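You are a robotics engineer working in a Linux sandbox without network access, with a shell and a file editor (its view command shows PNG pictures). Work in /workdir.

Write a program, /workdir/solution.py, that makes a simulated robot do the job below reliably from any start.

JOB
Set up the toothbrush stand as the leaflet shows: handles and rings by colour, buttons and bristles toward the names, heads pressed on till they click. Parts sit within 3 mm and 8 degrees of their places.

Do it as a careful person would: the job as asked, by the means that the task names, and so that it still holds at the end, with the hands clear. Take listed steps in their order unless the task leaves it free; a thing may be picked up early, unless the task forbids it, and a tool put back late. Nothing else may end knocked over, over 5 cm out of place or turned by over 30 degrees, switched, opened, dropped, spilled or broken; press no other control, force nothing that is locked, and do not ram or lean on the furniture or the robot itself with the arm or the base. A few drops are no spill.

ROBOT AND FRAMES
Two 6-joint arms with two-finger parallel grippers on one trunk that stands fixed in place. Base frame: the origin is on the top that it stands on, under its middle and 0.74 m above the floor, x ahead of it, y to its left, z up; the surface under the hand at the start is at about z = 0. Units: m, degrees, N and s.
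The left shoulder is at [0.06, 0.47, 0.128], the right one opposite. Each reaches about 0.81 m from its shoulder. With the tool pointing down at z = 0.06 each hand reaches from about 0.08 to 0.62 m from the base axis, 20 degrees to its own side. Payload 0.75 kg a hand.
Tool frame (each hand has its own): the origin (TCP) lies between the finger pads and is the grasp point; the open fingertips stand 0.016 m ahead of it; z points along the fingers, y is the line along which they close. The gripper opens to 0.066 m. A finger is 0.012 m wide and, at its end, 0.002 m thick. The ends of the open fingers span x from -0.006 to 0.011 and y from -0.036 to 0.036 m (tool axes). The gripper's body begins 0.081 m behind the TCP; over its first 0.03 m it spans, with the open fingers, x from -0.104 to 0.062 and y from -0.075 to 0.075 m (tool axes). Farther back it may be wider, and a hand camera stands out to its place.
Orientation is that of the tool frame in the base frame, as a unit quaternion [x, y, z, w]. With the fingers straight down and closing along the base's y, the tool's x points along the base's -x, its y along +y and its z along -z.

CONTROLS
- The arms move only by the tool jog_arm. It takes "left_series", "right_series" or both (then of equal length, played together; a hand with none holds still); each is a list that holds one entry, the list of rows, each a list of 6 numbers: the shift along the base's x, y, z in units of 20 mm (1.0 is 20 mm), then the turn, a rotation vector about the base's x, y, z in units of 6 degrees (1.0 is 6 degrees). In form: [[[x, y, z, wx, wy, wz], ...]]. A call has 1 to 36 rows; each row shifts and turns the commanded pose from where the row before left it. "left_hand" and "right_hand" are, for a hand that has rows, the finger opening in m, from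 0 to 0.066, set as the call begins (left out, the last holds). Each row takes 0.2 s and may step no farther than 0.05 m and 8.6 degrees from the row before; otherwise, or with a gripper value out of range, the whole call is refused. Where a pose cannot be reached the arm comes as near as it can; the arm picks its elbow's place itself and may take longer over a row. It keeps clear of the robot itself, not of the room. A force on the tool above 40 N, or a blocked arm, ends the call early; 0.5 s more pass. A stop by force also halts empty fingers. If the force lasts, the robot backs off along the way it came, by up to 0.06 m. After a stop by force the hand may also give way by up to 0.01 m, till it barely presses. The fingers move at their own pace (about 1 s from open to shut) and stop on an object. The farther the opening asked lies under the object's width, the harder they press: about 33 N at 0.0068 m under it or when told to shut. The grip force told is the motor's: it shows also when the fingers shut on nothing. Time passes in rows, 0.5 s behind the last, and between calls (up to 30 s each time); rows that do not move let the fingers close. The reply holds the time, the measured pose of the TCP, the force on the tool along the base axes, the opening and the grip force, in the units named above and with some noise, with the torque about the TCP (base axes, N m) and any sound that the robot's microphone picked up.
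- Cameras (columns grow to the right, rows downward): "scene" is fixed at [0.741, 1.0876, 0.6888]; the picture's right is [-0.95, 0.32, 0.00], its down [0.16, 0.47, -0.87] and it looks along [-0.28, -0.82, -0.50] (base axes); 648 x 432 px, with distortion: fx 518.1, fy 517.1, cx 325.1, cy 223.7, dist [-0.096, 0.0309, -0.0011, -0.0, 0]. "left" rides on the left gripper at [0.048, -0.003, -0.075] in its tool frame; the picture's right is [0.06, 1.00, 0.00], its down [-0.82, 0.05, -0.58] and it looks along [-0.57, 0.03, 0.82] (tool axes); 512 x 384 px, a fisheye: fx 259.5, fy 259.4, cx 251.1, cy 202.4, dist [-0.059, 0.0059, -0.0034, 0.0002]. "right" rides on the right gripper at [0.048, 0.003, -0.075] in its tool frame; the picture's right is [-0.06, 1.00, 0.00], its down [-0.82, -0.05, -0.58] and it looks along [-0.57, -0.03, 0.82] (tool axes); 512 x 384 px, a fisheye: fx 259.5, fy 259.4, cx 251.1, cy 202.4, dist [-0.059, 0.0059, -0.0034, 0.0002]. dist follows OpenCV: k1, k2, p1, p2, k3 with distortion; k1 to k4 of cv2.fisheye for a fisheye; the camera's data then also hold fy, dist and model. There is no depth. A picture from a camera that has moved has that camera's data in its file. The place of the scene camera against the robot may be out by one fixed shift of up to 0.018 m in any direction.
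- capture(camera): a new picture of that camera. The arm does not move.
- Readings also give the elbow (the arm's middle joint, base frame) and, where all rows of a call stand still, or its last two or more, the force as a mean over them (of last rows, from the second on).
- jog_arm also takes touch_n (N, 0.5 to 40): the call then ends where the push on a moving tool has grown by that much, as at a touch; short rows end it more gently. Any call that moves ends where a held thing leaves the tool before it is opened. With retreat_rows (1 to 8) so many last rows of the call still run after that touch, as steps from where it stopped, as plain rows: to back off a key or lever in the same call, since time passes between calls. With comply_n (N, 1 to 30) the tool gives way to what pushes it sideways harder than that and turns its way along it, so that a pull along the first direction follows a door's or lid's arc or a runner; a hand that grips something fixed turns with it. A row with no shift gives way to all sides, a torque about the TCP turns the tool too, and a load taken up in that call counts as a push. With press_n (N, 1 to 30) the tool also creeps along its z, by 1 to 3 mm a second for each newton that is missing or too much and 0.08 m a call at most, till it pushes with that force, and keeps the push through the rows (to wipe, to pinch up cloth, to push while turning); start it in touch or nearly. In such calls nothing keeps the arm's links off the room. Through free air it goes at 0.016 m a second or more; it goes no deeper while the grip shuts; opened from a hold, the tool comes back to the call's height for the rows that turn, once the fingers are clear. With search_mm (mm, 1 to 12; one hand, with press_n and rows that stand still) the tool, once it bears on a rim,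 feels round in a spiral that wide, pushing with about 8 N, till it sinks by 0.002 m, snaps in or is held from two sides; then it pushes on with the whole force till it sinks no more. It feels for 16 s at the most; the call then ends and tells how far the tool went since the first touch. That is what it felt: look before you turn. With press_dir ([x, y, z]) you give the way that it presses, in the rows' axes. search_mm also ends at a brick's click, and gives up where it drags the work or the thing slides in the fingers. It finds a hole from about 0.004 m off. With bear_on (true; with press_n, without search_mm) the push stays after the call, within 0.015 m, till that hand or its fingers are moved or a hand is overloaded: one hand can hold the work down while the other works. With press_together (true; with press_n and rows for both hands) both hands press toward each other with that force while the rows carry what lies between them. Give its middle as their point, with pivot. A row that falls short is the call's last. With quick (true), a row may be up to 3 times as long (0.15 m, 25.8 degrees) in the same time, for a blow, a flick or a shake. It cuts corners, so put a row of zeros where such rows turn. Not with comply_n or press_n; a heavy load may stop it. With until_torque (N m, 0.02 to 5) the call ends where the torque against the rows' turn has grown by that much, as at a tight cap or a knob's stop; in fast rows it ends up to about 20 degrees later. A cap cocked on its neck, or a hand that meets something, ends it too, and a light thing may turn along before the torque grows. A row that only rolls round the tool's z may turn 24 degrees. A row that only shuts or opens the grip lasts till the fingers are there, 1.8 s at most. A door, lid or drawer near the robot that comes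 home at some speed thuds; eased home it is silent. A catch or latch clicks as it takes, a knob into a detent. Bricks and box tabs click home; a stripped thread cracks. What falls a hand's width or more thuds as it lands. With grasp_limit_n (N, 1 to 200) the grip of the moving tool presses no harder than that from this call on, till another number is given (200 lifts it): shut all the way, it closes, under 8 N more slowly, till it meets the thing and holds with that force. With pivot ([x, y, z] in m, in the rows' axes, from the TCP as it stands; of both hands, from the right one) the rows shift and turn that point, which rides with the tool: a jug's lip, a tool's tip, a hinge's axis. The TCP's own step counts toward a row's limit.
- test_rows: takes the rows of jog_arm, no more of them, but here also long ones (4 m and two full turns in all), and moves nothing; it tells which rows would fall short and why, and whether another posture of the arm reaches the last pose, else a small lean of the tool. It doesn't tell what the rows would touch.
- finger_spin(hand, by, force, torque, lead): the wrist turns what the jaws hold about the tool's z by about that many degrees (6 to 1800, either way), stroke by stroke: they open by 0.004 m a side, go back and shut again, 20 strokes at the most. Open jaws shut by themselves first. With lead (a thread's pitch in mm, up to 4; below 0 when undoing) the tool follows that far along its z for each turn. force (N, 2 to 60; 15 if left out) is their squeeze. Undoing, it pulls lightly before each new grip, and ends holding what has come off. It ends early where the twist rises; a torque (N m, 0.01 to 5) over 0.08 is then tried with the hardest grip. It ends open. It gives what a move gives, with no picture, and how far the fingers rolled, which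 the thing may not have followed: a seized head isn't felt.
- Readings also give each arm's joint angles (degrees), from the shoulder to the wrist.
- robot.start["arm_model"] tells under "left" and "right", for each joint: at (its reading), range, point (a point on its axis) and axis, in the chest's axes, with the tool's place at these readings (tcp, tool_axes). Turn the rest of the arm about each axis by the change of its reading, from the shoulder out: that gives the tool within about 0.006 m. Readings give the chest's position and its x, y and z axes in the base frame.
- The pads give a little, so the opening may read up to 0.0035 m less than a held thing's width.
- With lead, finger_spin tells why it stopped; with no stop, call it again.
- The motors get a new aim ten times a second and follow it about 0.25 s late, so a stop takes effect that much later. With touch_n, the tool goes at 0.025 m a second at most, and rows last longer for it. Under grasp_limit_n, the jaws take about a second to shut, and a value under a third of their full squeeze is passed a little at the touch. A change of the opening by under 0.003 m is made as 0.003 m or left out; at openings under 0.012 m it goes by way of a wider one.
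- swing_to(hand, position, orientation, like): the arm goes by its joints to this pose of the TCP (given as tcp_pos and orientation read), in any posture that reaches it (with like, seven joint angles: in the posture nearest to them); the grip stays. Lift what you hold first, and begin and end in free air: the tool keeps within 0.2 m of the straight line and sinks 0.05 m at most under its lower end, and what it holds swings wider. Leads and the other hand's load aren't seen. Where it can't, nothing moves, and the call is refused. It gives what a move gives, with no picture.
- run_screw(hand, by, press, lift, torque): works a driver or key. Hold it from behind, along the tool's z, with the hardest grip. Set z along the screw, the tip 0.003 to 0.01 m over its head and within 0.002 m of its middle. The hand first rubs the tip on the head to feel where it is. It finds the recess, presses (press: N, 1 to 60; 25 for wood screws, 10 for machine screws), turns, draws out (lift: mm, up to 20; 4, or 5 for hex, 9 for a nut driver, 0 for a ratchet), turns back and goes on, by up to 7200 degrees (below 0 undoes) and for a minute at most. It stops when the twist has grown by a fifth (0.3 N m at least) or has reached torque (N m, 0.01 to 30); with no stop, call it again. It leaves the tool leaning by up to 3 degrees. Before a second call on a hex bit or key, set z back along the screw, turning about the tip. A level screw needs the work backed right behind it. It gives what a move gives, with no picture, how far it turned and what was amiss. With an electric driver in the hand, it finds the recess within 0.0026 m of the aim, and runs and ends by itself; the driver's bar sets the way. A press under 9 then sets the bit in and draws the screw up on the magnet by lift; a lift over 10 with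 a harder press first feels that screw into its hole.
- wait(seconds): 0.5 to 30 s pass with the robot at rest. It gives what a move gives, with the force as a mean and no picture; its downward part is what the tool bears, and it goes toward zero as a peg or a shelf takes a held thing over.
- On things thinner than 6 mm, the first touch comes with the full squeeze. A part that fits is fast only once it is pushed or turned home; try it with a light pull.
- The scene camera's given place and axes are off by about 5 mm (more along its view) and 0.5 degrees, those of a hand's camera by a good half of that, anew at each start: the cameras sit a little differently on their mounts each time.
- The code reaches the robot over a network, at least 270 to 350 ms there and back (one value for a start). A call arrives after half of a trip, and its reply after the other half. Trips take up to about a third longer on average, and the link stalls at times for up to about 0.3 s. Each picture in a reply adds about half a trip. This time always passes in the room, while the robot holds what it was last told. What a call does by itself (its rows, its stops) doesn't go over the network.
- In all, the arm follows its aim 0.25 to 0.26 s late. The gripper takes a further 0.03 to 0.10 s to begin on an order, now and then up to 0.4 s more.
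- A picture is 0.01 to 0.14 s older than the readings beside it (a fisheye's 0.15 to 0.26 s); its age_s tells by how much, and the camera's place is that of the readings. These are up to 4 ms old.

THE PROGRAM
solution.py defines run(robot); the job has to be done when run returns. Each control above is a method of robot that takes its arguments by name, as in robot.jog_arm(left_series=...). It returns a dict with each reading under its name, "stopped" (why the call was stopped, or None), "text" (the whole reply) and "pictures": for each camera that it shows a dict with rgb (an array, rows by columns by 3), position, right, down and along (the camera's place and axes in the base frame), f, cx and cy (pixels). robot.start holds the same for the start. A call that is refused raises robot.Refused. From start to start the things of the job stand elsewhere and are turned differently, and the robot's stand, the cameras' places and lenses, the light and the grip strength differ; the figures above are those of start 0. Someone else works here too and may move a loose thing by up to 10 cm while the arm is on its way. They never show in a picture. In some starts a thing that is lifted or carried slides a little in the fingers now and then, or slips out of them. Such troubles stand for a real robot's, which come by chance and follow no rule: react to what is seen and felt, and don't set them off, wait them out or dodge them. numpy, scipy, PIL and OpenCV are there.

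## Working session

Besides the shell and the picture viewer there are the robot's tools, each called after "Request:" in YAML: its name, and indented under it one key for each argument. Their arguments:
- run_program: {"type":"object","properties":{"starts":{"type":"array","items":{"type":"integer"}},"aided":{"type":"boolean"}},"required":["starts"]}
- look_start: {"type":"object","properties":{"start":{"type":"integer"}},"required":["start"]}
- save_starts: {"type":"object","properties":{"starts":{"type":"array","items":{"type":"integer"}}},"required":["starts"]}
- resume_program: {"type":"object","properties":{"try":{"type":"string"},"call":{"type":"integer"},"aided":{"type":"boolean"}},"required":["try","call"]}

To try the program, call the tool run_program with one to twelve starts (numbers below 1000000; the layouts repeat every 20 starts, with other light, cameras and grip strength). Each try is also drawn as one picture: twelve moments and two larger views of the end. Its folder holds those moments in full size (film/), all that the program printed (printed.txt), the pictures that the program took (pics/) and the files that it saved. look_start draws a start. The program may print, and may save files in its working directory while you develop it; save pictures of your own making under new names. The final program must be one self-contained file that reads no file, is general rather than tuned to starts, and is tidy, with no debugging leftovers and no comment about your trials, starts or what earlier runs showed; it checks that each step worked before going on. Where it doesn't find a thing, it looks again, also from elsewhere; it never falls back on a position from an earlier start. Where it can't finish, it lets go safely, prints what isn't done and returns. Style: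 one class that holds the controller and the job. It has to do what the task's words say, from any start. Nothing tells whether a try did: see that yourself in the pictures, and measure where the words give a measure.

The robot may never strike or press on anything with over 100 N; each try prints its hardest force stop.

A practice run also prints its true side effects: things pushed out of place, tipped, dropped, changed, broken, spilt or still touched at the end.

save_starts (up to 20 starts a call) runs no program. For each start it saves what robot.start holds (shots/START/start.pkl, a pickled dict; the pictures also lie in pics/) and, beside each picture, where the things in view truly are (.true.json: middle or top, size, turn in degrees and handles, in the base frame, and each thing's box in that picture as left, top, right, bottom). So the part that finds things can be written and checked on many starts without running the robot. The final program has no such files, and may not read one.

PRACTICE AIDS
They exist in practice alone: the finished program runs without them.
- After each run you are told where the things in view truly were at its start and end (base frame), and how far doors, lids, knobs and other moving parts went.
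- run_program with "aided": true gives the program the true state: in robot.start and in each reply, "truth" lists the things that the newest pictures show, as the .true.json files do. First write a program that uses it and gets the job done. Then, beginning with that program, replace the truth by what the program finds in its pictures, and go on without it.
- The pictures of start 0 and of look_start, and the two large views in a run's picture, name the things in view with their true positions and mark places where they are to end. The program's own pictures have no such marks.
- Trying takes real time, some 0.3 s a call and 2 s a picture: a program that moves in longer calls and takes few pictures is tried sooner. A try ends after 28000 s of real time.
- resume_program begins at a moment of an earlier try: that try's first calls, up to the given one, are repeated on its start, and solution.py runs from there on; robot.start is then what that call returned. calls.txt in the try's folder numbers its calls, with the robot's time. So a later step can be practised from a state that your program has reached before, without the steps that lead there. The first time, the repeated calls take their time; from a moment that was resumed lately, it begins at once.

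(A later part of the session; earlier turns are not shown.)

```bash
cd /workdir && ls src dev && wc -l src/* && cat src/10_base.py src/50_motion.py
```

```text
dev:
aid.py
build.sh
cal1.py
cal2.py
calls.py
camstats.py
exp1.py
exp2.py
exp3.py
exp4.py
exp5.py
fallback_v1.py
fallback_v2.py
final.sh
fing.py
g13.py
geo.py
guard.py
helpers.py
kin0.py
layouts.pkl
lib.py
lib0.py
maps.py
moments.py
mont.py
only_cup.py
only_cups.py
only_heads.py
plot.py
resume.py
seg.sh
sheet.py
shots.py
srv.py
standfit.py
sub.py
t_button.py
t_head.py
t_leaf.py
t_plan.py
t_slide.py
t_survey.py
t_survey2.py
topple.py
tr.sh
trace.py
yaws.py

src:
10_base.py
20_shapes.py
25_colours.py
27_grips.py
30_filter.py
40_finding.py
50_motion.py
55_looking.py
57_tracking.py
60_planning.py
70_handling.py
80_job.py
   229 src/10_base.py
   252 src/20_shapes.py
   104 src/25_colours.py
    75 src/27_grips.py
   428 src/30_filter.py
   363 src/40_finding.py
   266 src/50_motion.py
    86 src/55_looking.py
   264 src/57_tracking.py
   196 src/60_planning.py
   282 src/70_handling.py
   129 src/80_job.py
  2674 total
"""Sets up the family toothbrush stand: handles, rings, heads and cup, in the leaflet's order."""
from itertools import product
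from types import SimpleNamespace as Record

import cv2
import numpy as np
from scipy import ndimage
from scipy.optimize import linear_sum_assignment
from scipy.spatial import ConvexHull
from scipy.spatial.distance import cdist
from scipy.spatial.transform import Rotation

DEG = np.pi / 180
UP = np.array([0.0, 0.0, 1.0])
HANDS = ('left', 'right')
OTHER = {'left': 'right', 'right': 'left'}
OPEN = 0.066


class Setback(Exception):
    """A step did not work out and may be tried anew."""


# ---------------------------------------------------------------- poses

def unit(v):
    return v / np.maximum(np.linalg.norm(v, axis=-1, keepdims=True), 1e-12)


def turn(w):
    """Rotation matrix of a rotation vector."""
    return cv2.Rodrigues(np.asarray(w, float))[0]


def turn_of(R):
    """Rotation vector of a rotation matrix."""
    return Rotation.from_matrix(R).as_rotvec()


def about(axis, angle):
    """Rotation matrices about a coordinate axis, for one angle or many."""
    angle = np.asarray(angle, float)
    i, j = (axis + 1) % 3, (axis + 2) % 3
    R = np.zeros(angle.shape + (3, 3))
    R[..., axis, axis] = 1
    R[..., i, i] = R[..., j, j] = np.cos(angle)
    R[..., j, i] = np.sin(angle)
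    R[..., i, j] = -R[..., j, i]
    return R


def pose(p=(0, 0, 0), R=np.eye(3)):
    """Homogeneous matrices of places and rotations."""
    p, R = np.asarray(p, float), np.asarray(R, float)
    T = np.zeros(np.broadcast_shapes(p.shape[:-1], R.shape[:-2]) + (4, 4))
    T[..., :3, :3], T[..., :3, 3], T[..., 3, 3] = R, p, 1
    return T


def inverse(T):
    R = np.swapaxes(T[..., :3, :3], -1, -2)
    return pose(-(R @ T[..., :3, 3:])[..., 0], R)


def carry(T, points):
    return np.asarray(points, float) @ np.swapaxes(T[..., :3, :3], -1, -2) + (
        T[..., None, :3, 3] if T.ndim > 2 else T[:3, 3])


def shifted(T, d):
    T = T.copy()
    T[..., :3, 3] += d
    return T


def nudged(T, d):
    """The pose shifted by d[:3] and turned about its own origin by d[3:]."""
    return pose(T[:3, 3] + d[:3], turn(d[3:]) @ T[:3, :3])


def gap(A, B):
    """The nudge that takes pose A to pose B."""
    return np.r_[B[:3, 3] - A[:3, 3], turn_of(B[:3, :3] @ A[:3, :3].T)]


def upright(p, yaw=0.0):
    return pose(p, about(2, yaw))


def yaw_of(T):
    return np.arctan2(T[1, 0] - T[0, 1], T[0, 0] + T[1, 1])


def tilt_of(T):
    return np.arccos(np.clip(T[2, 2], -1, 1))


def wrap(a):
    return (a + np.pi) % (2 * np.pi) - np.pi


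def hand_axes(heading, pitch):
    """Tool axes with the fingers down, leant by pitch toward heading; the camera looks that way."""
    return about(2, heading) @ about(1, np.pi - np.asarray(pitch))


# ---------------------------------------------------------------- the arms

SHOULDER = {'left': np.array([0.06, 0.47, 0.128]), 'right': np.array([0.06, -0.47, 0.128])}
JOINT_SIGNS = {'left': np.array([-1, 1, 1, -1, 1, -1]), 'right': np.ones(6)}
JOINT_RANGE = np.array([[-175, -104, 2, -175, -105, -175], [175, 70, 178, 175, 126, 175]]) * DEG
UPPER_ARM = np.array([0.05955, 0.0, 0.3])
FOREARM = 0.3
WRIST = 0.1998


def chain(hand, q):
    """Tool pose, elbow, wrist and the six joint axes at joint angles q (one set or many)."""
    q = np.asarray(q, float)
    waist = about(2, q[..., 0])
    elbow = SHOULDER[hand] + waist @ about(1, q[..., 1]) @ UPPER_ARM
    forearm = waist @ about(1, q[..., 1] + q[..., 2])
    wrist = elbow + FOREARM * forearm[..., 2]
    rolled = forearm @ about(2, q[..., 3])
    R = rolled @ about(1, q[..., 4]) @ about(2, q[..., 5])
    axes = np.stack([waist[..., 2], waist[..., 1], waist[..., 1],
                     forearm[..., 2], rolled[..., 1], R[..., 2]], -2)
    return pose(wrist + WRIST * R[..., 2], R), elbow, wrist, axes


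def forward(hand, q):
    return chain(hand, q)[0]


def jacobian(hand, q):
    T, elbow, wrist, axes = chain(hand, q)
    pivots = np.array([SHOULDER[hand], SHOULDER[hand], elbow, wrist, wrist, wrist])
    return np.vstack([np.cross(axes, T[:3, 3] - pivots).T, axes.T])


def backward(hand, T, bend=1):
    """Joint angles for tool poses, with the wrist bent to the given side; NaN beyond reach."""
    w = T[..., :3, 3] - WRIST * T[..., :3, 2] - SHOULDER[hand]
    upper, offset = np.linalg.norm(UPPER_ARM), np.arctan2(UPPER_ARM[0], UPPER_ARM[2])
    d = np.linalg.norm(w, axis=-1)
    d = np.where((d < upper + FOREARM) & (d > 0.02), d, np.nan)
    waist = np.arctan2(w[..., 1], w[..., 0])
    shoulder = (np.arctan2(np.hypot(w[..., 0], w[..., 1]), w[..., 2]) - offset
                - np.arccos((upper ** 2 + d * d - FOREARM ** 2) / (2 * upper * d)))
    elbow = offset + np.pi - np.arccos((upper ** 2 + FOREARM ** 2 - d * d) / (2 * upper * FOREARM))
    M = np.swapaxes(about(2, waist) @ about(1, shoulder + elbow), -1, -2) @ T[..., :3, :3]
    return np.stack([waist, shoulder, elbow,
                     np.arctan2(bend * M[..., 1, 2], bend * M[..., 0, 2]),
                     bend * np.arccos(np.clip(M[..., 2, 2], -1, 1)),
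                     np.arctan2(bend * M[..., 2, 1], -bend * M[..., 2, 0])], -1)


def joints_near(hand, T, q, firmness=1e-4):
    """Joint angles that reach pose T from the posture q; damped where the arm is singular."""
    weight = np.array([1, 1, 1, 0.15, 0.15, 0.15])
    for _ in range(5):
        J = jacobian(hand, q) * weight[:, None]
        miss = gap(forward(hand, q), T) * weight
        q = q + np.linalg.solve(J.T @ J + firmness ** 2 * np.eye(6), J.T @ miss)
    return q


def weight_torque(hand, q):
    """The torque of the arm's own weight about each joint."""
    T, elbow, wrist, axes = chain(hand, q)
    base = SHOULDER[hand]
    masses = np.array([0.79, 0.32, 0.41, 0.115, 0.9])
    centres = np.array([base + 0.65 * (elbow - base), elbow + 0.35 * (wrist - elbow),
                        elbow + 0.85 * (wrist - elbow), wrist + 0.045 * T[:3, 2],
                        wrist + T[:3, :3] @ [-0.012, 0, 0.085]])
    borne = np.triu(np.ones((6, 5)), -1) * masses
    pivots = np.array([base, base, elbow, wrist, wrist, wrist])
    moments = borne @ centres - borne.sum(1)[:, None] * pivots
    return (axes * np.cross(moments, -9.81 * UP)).sum(1)


# ---------------------------------------------------------------- cameras

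def pixels(view, X):
    """Pixels of points given in the camera's axes."""
    X = np.asarray(X, float)
    k = view.dist
    if view.fisheye:
        r = np.maximum(np.hypot(X[..., 0], X[..., 1]), 1e-12)
        t = np.minimum(np.arctan2(r, X[..., 2]), 1.5)
        s = t * t
        m = X[..., :2] * (t * (1 + s * (k[0] + s * (k[1] + s * (k[2] + s * k[3])))) / r)[..., None]
    else:
        m = np.clip(X[..., :2] / np.maximum(X[..., 2:], 1e-3), -1.5, 1.5)
        x, y = m[..., 0], m[..., 1]
        s = x * x + y * y
        m = m * (1 + s * (k[0] + s * (k[1] + s * k[4])))[..., None] + np.stack(
            [2 * k[2] * x * y + k[3] * (s + 2 * x * x), k[2] * (s + 2 * y * y) + 2 * k[3] * x * y], -1)
    return m * view.focal + view.centre


def project(view, points):
    return pixels(view, carry(inverse(view.T), points))


def rays(view, uv):
    """Directions, in base axes, in which these pixels look."""
    goal = (np.asarray(uv, float) - view.centre) / view.focal
    m = goal.copy()
    for _ in range(8):
        t = np.maximum(np.linalg.norm(m, axis=-1, keepdims=True), 1e-9)
        X = np.concatenate([m * np.sin(t) / t, np.cos(t)] if view.fisheye else [m, np.ones_like(t)], -1)
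        m += goal - (pixels(view, X) - view.centre) / view.focal
    return unit(X) @ view.T[:3, :3].T


def on_level(view, uv, z):
    """Where the rays of these pixels meet the level z."""
    d, eye = rays(view, uv), view.T[:3, 3]
    return eye + d * ((z - eye[2]) / np.minimum(d[..., 2], -1e-3))[..., None]


def sample(image, uv):
    """Bilinear samples of an image at pixels of any array shape; zero outside."""
    flat = np.asarray(uv, np.float32).reshape(-1, 2)
    grid = np.zeros((-(-max(len(flat), 1) // 512) * 512, 2), np.float32)
    grid[:len(flat)] = flat
    found = cv2.remap(image, grid.reshape(-1, 512, 2), None, cv2.INTER_LINEAR)
    return found.reshape((len(grid),) + image.shape[2:])[:len(flat)].reshape(np.shape(uv)[:-1] + image.shape[2:])

    # ------------------------------------------------------------ keeping clear

    def distances(self, hand, points, skip=(), skim=np.inf, beside=PARKED):
        """How far points are from the table, all on it and the other arm in the posture beside.

        A flat top more than skim under a point does not count.
        """
        opening = self.arms[OTHER[hand]].opening if self.arms[OTHER[hand]].load else OPEN
        balls = [POST_BALLS, np.vstack(self.robot_balls(OTHER[hand], beside, opening)) + [0, 0, 0, 0.01]]
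        height = points[..., 2]
        room = np.where(height > skim, 1, height)
        for thing in self.things:
            if thing in skip or any(one.hand == hand for one in [thing] + self.bases(thing)):
                continue
            if thing.kind in SLABS:
                size = SLABS[thing.kind]
                room = np.minimum(room, np.where(height - size[2] > skim, 1, box_distance(points, thing.T, size * [0.5, 0.5, 1])))
            elif thing.kind == 'leaflet':
                room = np.minimum(room, solid_distance(points, carry(thing.T, LEAFLET_BULK)) - 0.005)
            if thing.kind in PART_BALLS or thing.kind == 'board':
                balls.append(self.balls_of(thing))
        return np.minimum(room, ball_distance(points, np.vstack(balls)))

    def clearance(self, hand, q, opening, load=None, skip=(), grasping=False, beside=PARKED):
        """The least distance from the arm in postures q to anything else.

        load is (kind, pose in the tool's frame) of what it carries. When grasping, the fingertips
        may skim the table and the slabs.
        """
        q = np.atleast_2d(q)
        balls = tool_balls(opening)
        if load:
            balls = np.vstack([balls, np.c_[carry(load[1], PART_BALLS[load[0]][:, :3]), PART_BALLS[load[0]][:, 3]]])
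        tool, (upper, fore) = carry(forward(hand, q), balls[:, :3]), arm_balls(hand, q)
        points = np.concatenate([tool, upper, fore], 1)
        radii = np.r_[balls[:, 3], np.full(points.shape[1] - len(balls), LINK_RADIUS)]
        skim = np.where(grasping & (radii < 0.007), radii - 0.002, np.inf)
        from_base = np.linalg.norm(points[..., :2] - SHOULDER[hand][:2], axis=-1)
        ends = np.minimum(points[..., 1] - self.table[0, 1], self.table[1, 1] - points[..., 1]) + self.overhang
        unseen = np.where((from_base > 0.15) & (self.ceiling > 0), points[..., 2] - self.ceiling, 1)
        room = np.min([self.distances(hand, points, skip, skim, beside), ends, unseen], 0)
        # The robot guards against meeting itself by its own readings, and with a margin.
        read = carry(forward(hand, q - self.arms[hand].error[OFFSETS]), balls[:, :3])
        upper_arm = np.linalg.norm(tool[:, :, None] - upper[:, None], axis=-1).min(-1) - LINK_RADIUS
        foot = SHOULDER[hand] * [1, 1, 0]
        itself = np.min([upper_arm - 0.019, base_distance(read - foot) - 0.017, base_distance(tool - foot) - 0.013], 0) - balls[:, 3]
        return np.nan_to_num(np.minimum((room - radii).min(1), 2 * itself.min(1)), nan=-1)

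    def ease(self, hand, q):
        """How far postures are from the joints' ends, from singular ones and from those that could not be reached."""
        barred = np.min([np.abs(q[..., :len(one)] - one).max(-1) - 8 * DEG for one in self.arms[hand].barred + [[np.inf]]], 0)
        q = q - self.arms[hand].error[OFFSETS]
        low = np.maximum(JOINT_RANGE[0] + 6 * DEG, np.array([-180, -180, 24, -180, 14, -180]) * DEG)
        high = JOINT_RANGE[1] - np.array([6, 5, 8, 6, 7, 6]) * DEG
        out = about(1, q[..., 1])[..., 0, :] @ UPPER_ARM + FOREARM * np.sin(q[..., 1] + q[..., 2])
        return np.nan_to_num(np.min([np.minimum(q - low, high - q).min(-1), (out - 0.1) / FOREARM, barred], 0), nan=-1)

    def load_of(self, hand):
        thing = self.arms[hand].load
        return (thing.kind, thing.T) if thing else None

    def route(self, hand, goal):
        """Postures that lead from here to the posture goal through free air, or None; the way that it came is one choice."""
        arm, random, start = self.arms[hand], self.random, self.true_joints(hand)
        least_ease = min(self.ease(hand, np.array([start, goal])).min() - DEG, 0) - 2 * DEG

        def room(q):
            return self.clearance(hand, q, arm.opening, self.load_of(hand), beside=self.arms[OTHER[hand]].q)

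        def through(corners):
            return np.vstack([corners[0]] + [np.linspace(a, b, int(np.linalg.norm((b - a) * SWEEP) / 0.012) + 2)[1:]
                                             for a, b in zip(corners, corners[1:])])

        def shortfall(corners):
            """How much room a way lacks; the farther from its ends, the more it needs."""
            path = through(corners)
            gone, left = np.r_[0, np.linalg.norm(np.diff(path, axis=0) * SWEEP, axis=1).cumsum()], room(path)
            if left.min() <= min(0.006, left[0] - 0.004, left[-1] - 0.004):
                return 1
            wanted = np.minimum(np.minimum(left[0] + 0.15 * gone, left[-1] + 0.15 * (gone[-1] - gone)) - 0.003, 0.03)
            return max((wanted - left).max(), least_ease - self.ease(hand, path[1:]).min())

        def raised(q, lift, drift=0):
            T = forward(hand, q)
            back = unit((SHOULDER[hand] - T[:3, 3]) * [1, 1, 0])
            for inward in (0, 0.4, 0.8, 1.2) if lift else ():
                above = backward(hand, shifted(T, lift * (UP + drift + inward * back)))
                if self.ease(hand, above) > -3 * DEG:
                    return [above]
            return []

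        def ways_out(q):
            steps = [raised(q, random.uniform(0.03, 0.18), random.normal(0, 0.4, 3) * [1, 1, 0]) for _ in range(30)]
            return sorted(steps, key=lambda step: shortfall([q] + step) - 0.3 * min(room(step)[0], 0.04) if step else 1)[:5]

        def options():
            for a, b in LIFTS:
                yield raised(start, a) + raised(goal, b)
            for n in range(2, len(arm.trail) + 1):
                yield arm.trail[::-1][:n] + raised(goal, 0.1)
            outs, ins = ways_out(start), ways_out(goal)
            for k in range(150):
                middle = start + (goal - start) * random.uniform(0, 1, 6)
                middle[[1, 2, 4]] = random.uniform([-50, 45, 30], [15, 100, 100]) * DEG
                yield outs[k % 5] + [middle] + ins[k // 5 % 5]

        least, best = 0.012, None
        for corners in options():
            lacking = shortfall([start] + corners + [goal])
            if lacking < least:
                least, best = lacking, [start] + corners + [goal]
            if least <= 0:
                break
        if best is None:
            return None
        arm.trail = (arm.trail + best)[-16:]
        return through(best)[1:]

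    # ------------------------------------------------------------ moving

    @staticmethod
    def friction(hand, q):
        """Half the band within which each joint's command may move without moving the joint."""
        return FRICTION + FRICTION_PER_LOAD * np.abs(weight_torque(hand, q))

    def send(self, hand, aims, pace=0.04, rest=2, **options):
        """Plays commanded poses as rows, no row longer than pace."""
        arm, rows = self.arms[hand], []
        for aim in aims:
            d = gap(arm.aim, aim)
            n = int(max(np.linalg.norm(d[:3]) / pace, np.linalg.norm(d[3:]) / (8 * DEG))) + 1
            rows += [(d / n / np.array([0.02] * 3 + [6 * DEG] * 3)).tolist()] * n
            arm.aim = aim
        rows += [[0.0] * 6] * rest
        for i in range(0, len(rows), 36):
            try:
                self.take_reading(self.robot.jog_arm(**{hand + '_series': [rows[i:i + 36]]}, **options))
            except self.robot.Refused as refusal:
                self.guess_aim(hand)
                raise Setback(f'a move was refused: {refusal}')
            stopped = self.reading['stopped']
            if stopped:
                self.guess_aim(hand)
                arm.aim = self.read_pose(hand)
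                self.overhang -= 0.015 * ('arm on something' in stopped and abs(self.reading[hand + '_elbow'][1]) > 0.5)
                raise Setback(f'the {hand} arm was stopped: {stopped}')
            if 'out of reach' in self.reading['text']:
                arm.barred += [self.posture_for(hand, arm.aim)] * (len(rows) > rest)
                self.guess_aim(hand)
                raise Setback(f'the {hand} arm fell short')
            if self.has_dropped(hand):
                raise Setback(f'the {arm.load.name} slipped out')

    def guess_aim(self, hand):
        """Takes the commanded pose to be the one that holds the arm where it is, and learns its lag anew."""
        arm = self.arms[hand]
        arm.aim = forward(hand, arm.q - SAG * weight_torque(hand, arm.q))
        arm.lag, arm.doubt = np.tile([0.0, 1.0], (6, 1)), np.tile(np.diag([DEG ** 2, 0.3 ** 2]), (6, 1, 1))

    def has_dropped(self, hand):
        arm = self.arms[hand]
        return bool(arm.load) and (arm.opening < 0.003 or 'left the tool' in str(self.reading['stopped']))

    def follow(self, hand, path, pace=0.04, touching=False, push=np.zeros(6), **options):
        """Leads the joints along true postures, making up for their sag and their friction.

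        push holds further torques for the joints. Unless the tool is touching something, what the
        joints then fall short by is learnt for the next move.
        """
        arm = self.arms[hand]
        before = last = arm.q
        way, aims = np.zeros(6), []
        for true in path:
            q = true - self.joint_error(hand, true)
            moving = np.abs(q - last) > 0.02 * DEG
            way, last = np.where(moving, np.sign(q - last), way), np.where(moving, q, last)
            friction = self.friction(hand, q)
            lead = arm.lag[:, 0] + arm.lag[:, 1] * friction * way + SAG * (push - weight_torque(hand, q))
            aims.append(forward(hand, q + lead))
        self.send(hand, aims, pace, **options)
        if not touching:
            short, moved = q - arm.q, arm.q - before
            if np.abs(short).max() > 8 * DEG:
                self.guess_aim(hand)
                raise Setback(f'the {hand} arm did not arrive')
            slipped = np.sign(moved) * ((way == 0) & (np.abs(moved) > 0.3 * DEG))
            slope = np.c_[np.abs(way + slipped), friction * (way + slipped)]
            arm.doubt += np.diag([0.012 * np.abs(moved).max() + 0.03 * DEG, 0.02]) ** 2
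            spread = np.einsum('jab,jb->ja', arm.doubt, slope)
            gain = spread / ((spread * slope).sum(1) + self.scatter(hand, q) ** 2)[:, None]
            arm.lag = arm.lag + gain * (short - arm.lag[:, 1] * friction * slipped)[:, None]
            arm.doubt -= gain[:, :, None] * spread[:, None]

    def scatter(self, hand, q):
        """How far from its aim each joint comes to rest by chance."""
        return 0.08 * DEG + 0.2 * self.friction(hand, q)

    def posture_for(self, hand, T):
        """The true posture near the present one that puts the tool at T."""
        return joints_near(hand, nudged(T, -self.arms[hand].error[WANDER]), self.true_joints(hand))

    def line(self, hand, T, point=PAD, step=0.004, force=0.0, **options):
        """Moves the tool straight to T, there to push down with the given force.

        Each joint that moves adds scatter, so those that would help less than that in bringing the
        given point of the tool to its place are held still.
        """
        here, start = self.tool(hand), self.true_joints(hand)
        d = gap(here, T)
        n = int(max(np.linalg.norm(d[:3]) / step, np.linalg.norm(d[3:]) / (2 * DEG))) + 1
        parts = np.r_[0.1, np.arange(1, n + 1)] / n if n > 1 else np.ones(1)
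        path = np.array([self.posture_for(hand, nudged(here, d * part)) for part in parts])
        J = lever(T[:3, :3] @ point) @ jacobian(hand, path[-1])
        matters = J * np.array([1, 1, 0.3, 0.03, 0.03, 0.02])[:, None]
        noise = np.square(matters * self.scatter(hand, start)).sum(0)
        options_of_joints = []
        for used in JOINT_SETS:
            change = (start - path[-1]) * ~used
            change[used] = np.linalg.lstsq(matters[:, used], -matters @ change, rcond=None)[0]
            options_of_joints.append((np.square(matters @ change).sum() + noise[used].sum(), used, change))
        _, used, change = min(options_of_joints, key=lambda option: option[0])
        path = np.where(used, path + parts[:, None] * change, start)
        self.follow(hand, path, push=-force * J[2], **options)

    def miss(self, hand, T, point=PAD):
        """How far the given point of the tool is from where it is at pose T."""
        return carry(self.tool(hand), point) - carry(T, point)

    def settle(self, hand, T, point=PAD, tolerance=0.0004, tries=4):
        """Brings the tool to T, till the given point of it is over its place within tolerance."""
        arm = self.arms[hand]
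        lag, held_up = arm.lag, True
        for attempt in range(tries):
            off = np.linalg.norm(self.miss(hand, T, point) * [1, 1, 0.3])
            if off < tolerance * (1 + attempt / tries) and np.linalg.norm(gap(self.tool(hand), T)[3:]) < 1.5 * DEG:
                return
            self.line(hand, T, point)
            held_up &= self.miss(hand, T, point)[2] > 0.004
        if held_up:
            arm.lag = lag
            arm.barred += [self.posture_for(hand, T)] * (not arm.load)
            raise Setback(f'something is in the {hand} hand\'s way')

    def travel(self, hand, T):
        goal = backward(hand, T)
        if self.ease(hand, goal) < -4.5 * DEG:
            raise Setback(f'out of the {hand} arm\'s reach')
        self.go_to_posture(hand, goal)

    def go_to_posture(self, hand, goal):
        path = self.route(hand, goal)
        if path is None:
            self.arms[hand].barred += [goal[:3]] * (goal is not PARKED)
            raise Setback(f'no free way for the {hand} arm')
        self.go_along(hand, path)

    def go_along(self, hand, path):
        load = self.arms[hand].load
        if load and load.kind == 'head':
            load.unsure = True
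        keep = np.unique(np.r_[np.arange(1, len(path), 2), len(path) - 2, len(path) - 1].clip(0))
        self.follow(hand, path[keep], rest=3)

    def fingers(self, hand, opening, force=200):
        self.send(hand, [], rest=6, grasp_limit_n=force, **{hand + '_hand': float(np.clip(opening, 0, OPEN))})
```

```bash
cd /workdir && cat src/55_looking.py src/57_tracking.py
```

```text
    # ------------------------------------------------------------ choosing where to look from

    def beside(self, hand):
        """The posture of the other arm while this one looks: it makes way unless it holds something."""
        other = self.arms[OTHER[hand]]
        return other.q if other.load else PARKED

    def sight(self, hand, cameras, points, skip=()):
        """Which of the points the hand's camera would see from each of these poses."""
        view = self.arms[hand].view
        self.aim_view(view)
        mask, load = self.hand_mask(view, self.arms[hand].opening), self.load_of(hand)
        if load:
            balls = PART_BALLS[load[0]]
            self.draw_balls(mask, view, np.c_[carry(view.T @ inverse(self.mount(hand)) @ load[1], balls[:, :3]), balls[:, 3]])
        clear = cv2.erode(1 - mask.astype(np.float32), np.ones((25, 25)), borderValue=0)
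        seen = sample(clear, pixels(view, carry(inverse(cameras), points))) > 0.5
        i, j = np.nonzero(seen)
        toward = cameras[i, :3, 3] - points[j]
        far, gone = np.linalg.norm(toward, axis=1), np.full(len(i), 0.004)
        for _ in range(12 if len(i) else 0):
            room = self.distances(hand, points[j] + toward * (gone / far)[:, None], skip, beside=self.beside(hand))
            seen[i, j] &= room > 0
            gone = np.minimum(gone + np.maximum(room, 0.006), far)
        return seen

    def viewpoints(self, hand, points, span, near=None, views=(), skip=(), normals=None):
        """The best postures from which the camera sees the points, and otherwise than in views.

        They are close to the posture near, if one is given, and face the points' normals, if they have any.
        """
        n, random, mount = 4500, self.random, self.mount(hand)
        home = self.true_joints(hand) if near is None else near
        R = hand_axes(random.uniform(-np.pi, np.pi, n), random.uniform(-35, 65, n) * DEG) @ about(0, random.normal(0, 0.2, n))
        R[::4] = Rotation.from_rotvec(random.normal(0, 0.2, (len(R[::4]), 3))).as_matrix() @ forward(hand, home)[:3, :3]
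        ray = unit(np.c_[random.uniform(-0.5, 0.5, n), random.uniform(-0.55, -0.15, n), np.ones(n)]) @ mount[:3, :3].T
        reach = np.einsum('nij,nj->ni', R, mount[:3, 3] + ray * random.uniform(*span, (n, 1)))
        aimed = random.integers(len(points), size=n)
        tools = pose(points[aimed] - reach, R)
        cameras, q = tools @ mount, backward(hand, tools)
        toward = cameras[:, None, :3, 3] - points
        worth = np.exp(-(0.3 if near is None else 1) * np.linalg.norm((q - home) * [1, 1, 1, 0.6, 0.6, 0.3], axis=1))
        worth = worth[:, None] / (0.1 + np.linalg.norm(toward, axis=-1))
        toward = unit(toward)
        if normals is not None:
            worth = worth * np.clip((toward * normals).sum(-1) - 0.6, 0, 0.35)
        for view in views:
            shown = sample(1 - view.blocked.astype(np.float32), project(view, points)) > 0.5
            worth = worth * (1 - 0.8 * shown * np.maximum((toward * unit(view.T[:3, 3] - points)).sum(-1), 0) ** 4)
        order = np.flatnonzero((self.ease(hand, q) > 0) & (worth.sum(1) > 0))
        order = order[np.argsort(-worth[order].sum(1) * random.uniform(0.4, 1, len(order)))][:400]
        if len(order):
            room = self.clearance(hand, q[order], self.arms[hand].opening, self.load_of(hand), beside=self.beside(hand))
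            order = order[room > 0.02][:60]
        if not len(order):
            return []
        worth = (worth[order] * self.sight(hand, cameras[order], points, skip)).sum(1)
        return q[order[np.argsort(-worth)[:min(3, (worth > 0).sum())]]]

    def look(self, hand, points, span, **wishes):
        """Goes to a good viewpoint and takes a picture; None where there is none."""
        for q in self.viewpoints(hand, points, span, **wishes):
            if self.beside(hand) is PARKED:
                self.park(OTHER[hand])
            path = self.route(hand, q)
            if path is not None:
                self.go_along(hand, path)
                return self.capture(hand)
        return None

    def park(self, hand):
        if np.abs(self.true_joints(hand) - PARKED).max() > 5 * DEG:
            self.go_to_posture(hand, PARKED)

    def rise(self, hand, height):
        """Lifts the tool straight up to this height, leaning it outward as far as its reach asks."""
        tool = self.tool(hand)
        axis = np.cross(unit((tool[:3, 3] - SHOULDER[hand]) * [1, 1, 0]), UP)
        lifted = [nudged(tool, np.r_[max(height - tool[2, 3], 0) * UP, axis * lean]) for lean in np.arange(0, 50, 5) * DEG]
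        ease = self.ease(hand, backward(hand, np.array(lifted)))
        self.line(hand, lifted[np.minimum(ease, 0).argmax()], step=0.02)

    def table_points(self, spacing, margin=0.03):
        x, y = (np.arange(low + margin, high - margin, spacing) for low, high in self.table.T)
        return np.stack(np.meshgrid(x, y, [0.015]), -1).reshape(-1, 3)

    # ------------------------------------------------------------ keeping track of things

    def slides(self, view, part):
        """The likeliest new poses of a held part: turned about the line of the pads, and shifted along their faces."""
        slope = np.stack(np.gradient(cv2.GaussianBlur(view.image, (0, 0), 0.8), axis=(1, 0)), -1)
        across = np.linalg.norm(slope @ about(2, np.arange(8) * np.pi / 8)[:, :2, 0].T.astype(np.float32), axis=2)
        edges = ndimage.maximum_filter(np.clip((across - np.roll(across, 4, -1)) / 4, 0, 1), (3, 3, 1))
        free, tool = 1 - self.hidden_mask(view, part), self.tool(part.hand)
        axis = self.where(part)[:3, 2]
        slip = np.arange(0, SLIP[part.kind], 0.0006)
        down, aside = np.stack(np.meshgrid(np.r_[slip, -slip[1:]], np.arange(-2, 3) * 0.002)).reshape(2, -1)
        shifts, pivot = np.outer(down, axis) + np.outer(aside, np.cross(axis, tool[:3, 1])), PAD - [0, 0, 0.005]
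        found = []
        for angle in np.arange(-45, 46, 1.5) * DEG:
            T = tool @ pose(pivot, about(1, angle)) @ pose(-pivot) @ part.T
            eye = carry(inverse(T), view.T[:3, 3])
            points, along = outline(part.kind, eye, 4 * np.linalg.norm(eye) / view.focal[0])[:2]
            du, dv = (project(view, carry(T, points + 1e-4 * along)) - project(view, carry(T, points))).T
            ways = np.round(np.arctan2(du, -dv) * 8 / np.pi).astype(int) % 8
            uv = project(view, carry(T, points) + shifts[:, None])
            u, v = np.moveaxis(np.round(uv).astype(int).clip(0, np.array(free.shape[::-1]) - 1), -1, 0)
            score = (edges[v, u, ways] * free[v, u]).sum(1) / (free[v, u].sum(1) + 0.2 * len(points) + 1)
            score -= 0.1 * np.abs(angle) + 0.04 * np.abs(down) / SLIP[part.kind] + 20 * np.abs(aside)
            found.append((score.max(), shifted(T, shifts[score.argmax()])))
        return [T for _, T in sorted(found, key=lambda one: -one[0])[:12:2]]

    def find_in_hand(self, view, part):
        """Tells whether a held part has slid between the pads, and notes where to."""
        tool, here, own = self.tool(part.hand), self.where(part), view.name == part.hand
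        vague = own and part.kind == 'head'

        def fitted(T, prior):
            fit = self.fit(view, part, T, prior)
            if not fit:
                return 0, T
            T = nudged(T, fit.nudge)
            telling, turned = 0.1 + (fit.normals[:, 1] * own) ** 2 + (not own), np.linalg.norm(np.cross(T[:3, 2], here[:3, 2]))
            return telling @ fit.good / (telling.sum() + 2) - (0.8 if vague else 0.15) * min(turned, 0.15), T

        unmoved = fitted(here, self.seeming_doubt(view, part))[0]
        part.slid = (unmoved, 0)  # DEV
        if unmoved > (0.45 if vague else 0.7 if own else 0.8) or not (own or unmoved):
            return False
        free = np.kron(np.eye(2), tool[:3, :3]) * SLIDE_IN_HAND
        quality, T = max((fitted(T, free @ free.T) for T in [here] + self.slides(view, part)), key=lambda one: one[0])
        part.slid = (unmoved, quality)  # DEV
        if quality < max(unmoved + (0.18 if own else 0.1), 0.55):
            return False
        part.T, part.unsure = inverse(tool) @ T, True
        self.loosen(part, SLIDE_IN_HAND)
        fit = self.fit(view, part, T, self.seeming_doubt(view, part))
        return bool(fit) and self.absorb(view, part, fit)

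    def view_from_side(self, part, *wanted):
        """Has the other hand look at a held part that may have slid: its own hand sees poorly how it leans."""
        if not part.unsure:
            return
        hand, views, fitted = OTHER[part.hand], [], 0
        points = np.tile(carry(self.where(part), np.linspace(0.05, 1, 5)[:, None] * LENGTH[part.kind] * UP), (2, 1))
        normals = unit(np.repeat([1, -1], 5)[:, None] * self.tool(part.hand)[:3, 1] + 0.3 * UP)
        self.loosen(part, SLIDE_UNSEEN)
        for attempt in range(5):
            before = part.T
            view = self.look(hand, points, (0.14, 0.25 + 0.07 * attempt), views=views, skip=[part],
                             normals=normals if attempt < 3 else None)
            if view:
                views.append(view)
                self.track(view, part, *wanted)
                fitted += part.verdict == FITTED
                settled = np.linalg.norm(gap(before, part.T)[:3]) < 0.0025 and not by_stem(part.kind, inverse(part.T))
                if part.verdict == FITTED and (settled or fitted > 1):
                    break
        part.unsure = False
        self.park(hand)

    def measure(self, view, thing):
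        """Observes a thing; if the view does not fit, tries whether it has slid a little."""
        if thing.hand:
            return FITTED if self.find_in_hand(view, thing) else self.observe(view, thing)
        verdict = self.observe(view, thing)
        if verdict in (FITTED, HIDDEN) or thing.kind == 'leaflet':
            return verdict
        kept = self.covariance.copy(), thing.steady
        for scale in SLACK_IN_STAND.get(thing.kind, (1, 3)) if thing.base is self.stand else (1, 3):
            self.loosen(thing, scale * (SLIDE_IN_SEAT if thing.base and thing.kind != 'ring' else SLIDE_ON_TABLE))
            if self.observe(view, thing, 0.72) == FITTED:
                return FITTED
        self.covariance, thing.steady = kept
        return verdict

    def track(self, view, *wanted):
        """Measures the wanted things and all else that a view shows close by; raises a setback if one is gone."""
        eye = view.T[:3, 3]
        far = [np.linalg.norm(self.where(thing)[:3, 3] - eye) / (0.3 if thing.kind in PROFILES else 0.6) for thing in self.things]
        rank = [(thing.hand != view.name, bool(thing.hand), thing.kind not in SLABS, self.is_worn(thing), thing not in wanted, d)
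                for thing, d in zip(self.things, far)]
        for i in sorted(range(len(rank)), key=rank.__getitem__):
            thing = self.things[i]
            thing.verdict = HIDDEN
            if thing.lost or any(base.lost or base.hand for base in self.bases(thing)) or (far[i] > 1 and thing not in wanted):
                continue
            if thing.hand == view.name and thing.kind == 'head' and not thing.unsure:
                continue
            urgent = thing in wanted or thing.hand or thing.kind in SLABS
            thing.verdict = (self.see_ring if self.is_worn(thing) else self.measure if urgent else self.observe)(view, thing)
            thing.fits += thing.verdict == FITTED
            if thing.verdict == FITTED or (thing.hand and thing.verdict != GONE):
                self.see_facing(view, thing)
            if thing.verdict == GONE and not thing.clicked:
                thing.missed += 3 if thing in wanted and not thing.hand and not self.is_worn(thing) else 1
                thing.unsure = True
            elif thing.verdict == FITTED or (thing.verdict == THERE and not thing.hand):
                thing.missed, thing.excused = 0, False
            if thing.missed > 2 and not thing.hand:
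                thing.lost = view.veto = True
        if view.veto:
            self.views = [kept for kept in self.views if kept.veto]
            raise Setback('something is not where it was')

    @staticmethod
    def is_worn(thing):
        return thing.kind == 'ring' and thing.base is thing.holder

    def see_facing(self, view, thing):
        if thing.kind in FACED and tilt_of(self.where(thing)) < 15 * DEG:
            (self.see_button if thing.kind == 'handle' else self.see_bristles)(view, thing)

    def check(self, hand, *wanted):
        self.track(self.capture(hand), *wanted)

    def features(self, thing):
        """Points of a thing that a view of it should show."""
        if thing.kind == 'stand':
            return carry(thing.T, np.c_[HOLE_X, np.zeros(5), np.full(5, 0.034)])
        if thing.kind in SLABS:
            return carry(thing.T, box_corners(SLABS[thing.kind] * [0.5, 0.5, 1])[1::2] + 0.004 * UP)
        if self.is_worn(thing):
            return self.features(thing.holder)
        return carry(thing.T, np.array([0.35, 0.7, 1.0])[:, None] * LENGTH[thing.kind] * UP)

    def facing_features(self, part):
        """Points and normals of the places where a part may show which way it faces."""
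        if part.kind == 'head':
            return carry(part.T, [[0, 0, 0.092], [0, 0, 0.094]]), np.array([UP, UP])
        angles = np.zeros(1) if part.facing else np.arange(0, 360, 45) * DEG
        radial = np.c_[np.sin(angles), -np.cos(angles), 0 * angles]
        return carry(part.T, 0.017 * radial + BUTTON_Z * UP), unit(radial + 0.35 * UP) @ part.T[:3, :3].T

    def hands_for(self, point):
        return sorted(HANDS, key=lambda hand: abs(np.linalg.norm(point - SHOULDER[hand]) - 0.35))

    def study(self, part):
        """Looks at a part from close by, till two views agree on where it is and which way it faces."""
        views, hands = [], self.hands_for(part.T[:3, 3])
        worn, seated = self.is_worn(part), part.base is part.holder
        unsettled = part.kind == 'ring' and not worn
        for attempt in range(12):
            facing = part.kind in FACED and tilt_of(part.T) < 15 * DEG and part.facing < 2 + seated
            if part.fits > (not worn) and not facing and not unsettled:
                return
            points, normals = self.facing_features(part) if facing and attempt % 4 < 3 else (self.features(part), None)
            view = self.look(hands[attempt // 4 % 2], points, (0.12, 0.2 + 0.01 * attempt), views=views, normals=normals,
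                             skip=self.riders(part.holder if worn else part) * (normals is None))
            if view is None:
                continue
            views.append(view)
            self.track(view, part, *[part.holder] * worn)
            if len(views) % 3 == 2 and not seated and (unsettled or part.fits < len(views) / 3):
                unsettled = False
                if not self.find(part, views):
                    raise Setback(f'the {part.name} is not where it seemed to be')
                part.fits = sum(self.observe(seen, part) == FITTED for seen in views)
            if facing and part.kind == 'head' and not part.facing and len(views) > 1:
                self.face_head(views, part)
        part.fits += seated and not part.missed and part.holder is not self.stand
        if not part.fits:
            part.lost = True
            raise Setback(f'the {part.name} cannot be made out')

    def confirm(self, thing):
        """Looks whether a thing is still where it was."""
        views = []
        for hand in np.repeat(self.hands_for(thing.T[:3, 3]), 2):
            view = self.look(str(hand), self.features(thing), (0.2, 0.38), views=views)
            if view:
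                views.append(view)
                self.track(view, thing)
                if thing.verdict == FITTED:
                    return
        thing.lost = True

    def locate(self):
        """Looks for what is lost: first at what it sat on, then round where it was last, then all over the table."""
        for thing in self.things:
            if thing.lost and thing.base and not thing.excused and not self.bases(thing)[-1].lost:
                thing.excused = True
                self.confirm(self.bases(thing)[-1])
        for attempt in range(10):
            lost = [thing for thing in self.things if thing.lost and thing not in self.given_up]
            if lost and self.views:
                lowest_lost = [thing for thing in lost if not any(base in lost for base in self.bases(thing))]
                self.find_all(lowest_lost, self.views, 0.02 * attempt)
                lost = [thing for thing in lost if thing.lost]
            self.ceiling = max([HEIGHTS[thing.kind] for thing in lost], default=0)
            if not lost:
                return
            last, points = lost[0].T[:3, 3], self.table_points(0.04)
            close = np.linalg.norm((points - last)[:, :2], axis=1) < 0.1 + 0.04 * attempt
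            points = points[close] if attempt < 6 and last[2] > -0.5 and close.any() else self.table_points(0.07)
            for hand in self.hands_for(last)[:1 + (attempt > 1)]:
                view = self.look(hand, points, (0.22, 0.4) if attempt < 4 else (0.3, 0.55), views=self.views)
                if view and not self.stand.lost:
                    self.observe(view, self.stand)
            if attempt == 2:
                self.capture('scene')
        self.given_up += lost
        self.ceiling = 0

    def survey(self):
        """Lifts the hands, looks the table over from above, and sets both arms by the stand."""
        for hand in HANDS:
            self.fingers(hand, OPEN)
            self.rise(hand, HEIGHTS['leaflet'] + 0.05)
        for hand in HANDS:
            self.park(hand)
            self.fit_fingers(self.capture(hand))
            self.arms[hand].blues, self.views = [], []
        self.find_table([self.capture('scene')])
        for attempt in range(6):
            place, score = max((self.search(self.stand, [view]) for view in self.views), key=lambda found: found[1])
            points = self.table_points(0.06)
            points = points[(np.abs(points[:, 1]) < 0.5) & (points[:, 0] > -0.1)]
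            if score > FOUND['stand']:
                points = np.vstack([points[np.abs(points[:, 0] - place[0, 3]) < 0.3],
                                    carry(place, np.linspace([-0.16, 0, 0.035], [0.16, 0, 0.035], 40))])
            for hand in HANDS:
                for _ in range(1 if attempt else 3):
                    view = self.look(hand, points, (0.35, 0.6), views=[view for view in self.views if view.name == hand])
                    if view:
                        self.fit_fingers(view)
            agreed = [view.name for view in self.find_stand(self.views)]
            if all(hand in agreed for hand in HANDS):
                break
        if self.stand.lost:
            raise Setback('the stand cannot be found')
        self.find_table(self.views)
        self.locate()
        heads = [head for head in self.heads if head.base is self.board]
        if sum(carry(inverse(self.board.T), head.T[:3, 3])[0] for head in heads) < 0:
            self.spin(self.board, np.pi, 0)
        for head in heads:
            self.spin(head, yaw_of(self.board.T) - yaw_of(head.T), 10 * DEG)

    def calibrate(self, hand):
        """Looks at the stand from several sides, which tells what is wrong in the arm's readings."""
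        self.locate()
        views = []
        for _ in range(4):
            view = self.look(hand, self.features(self.stand), (0.16, 0.3), views=views)
            if view:
                views.append(view)
                self.fit_fingers(view)
                self.track(view, self.stand)
```

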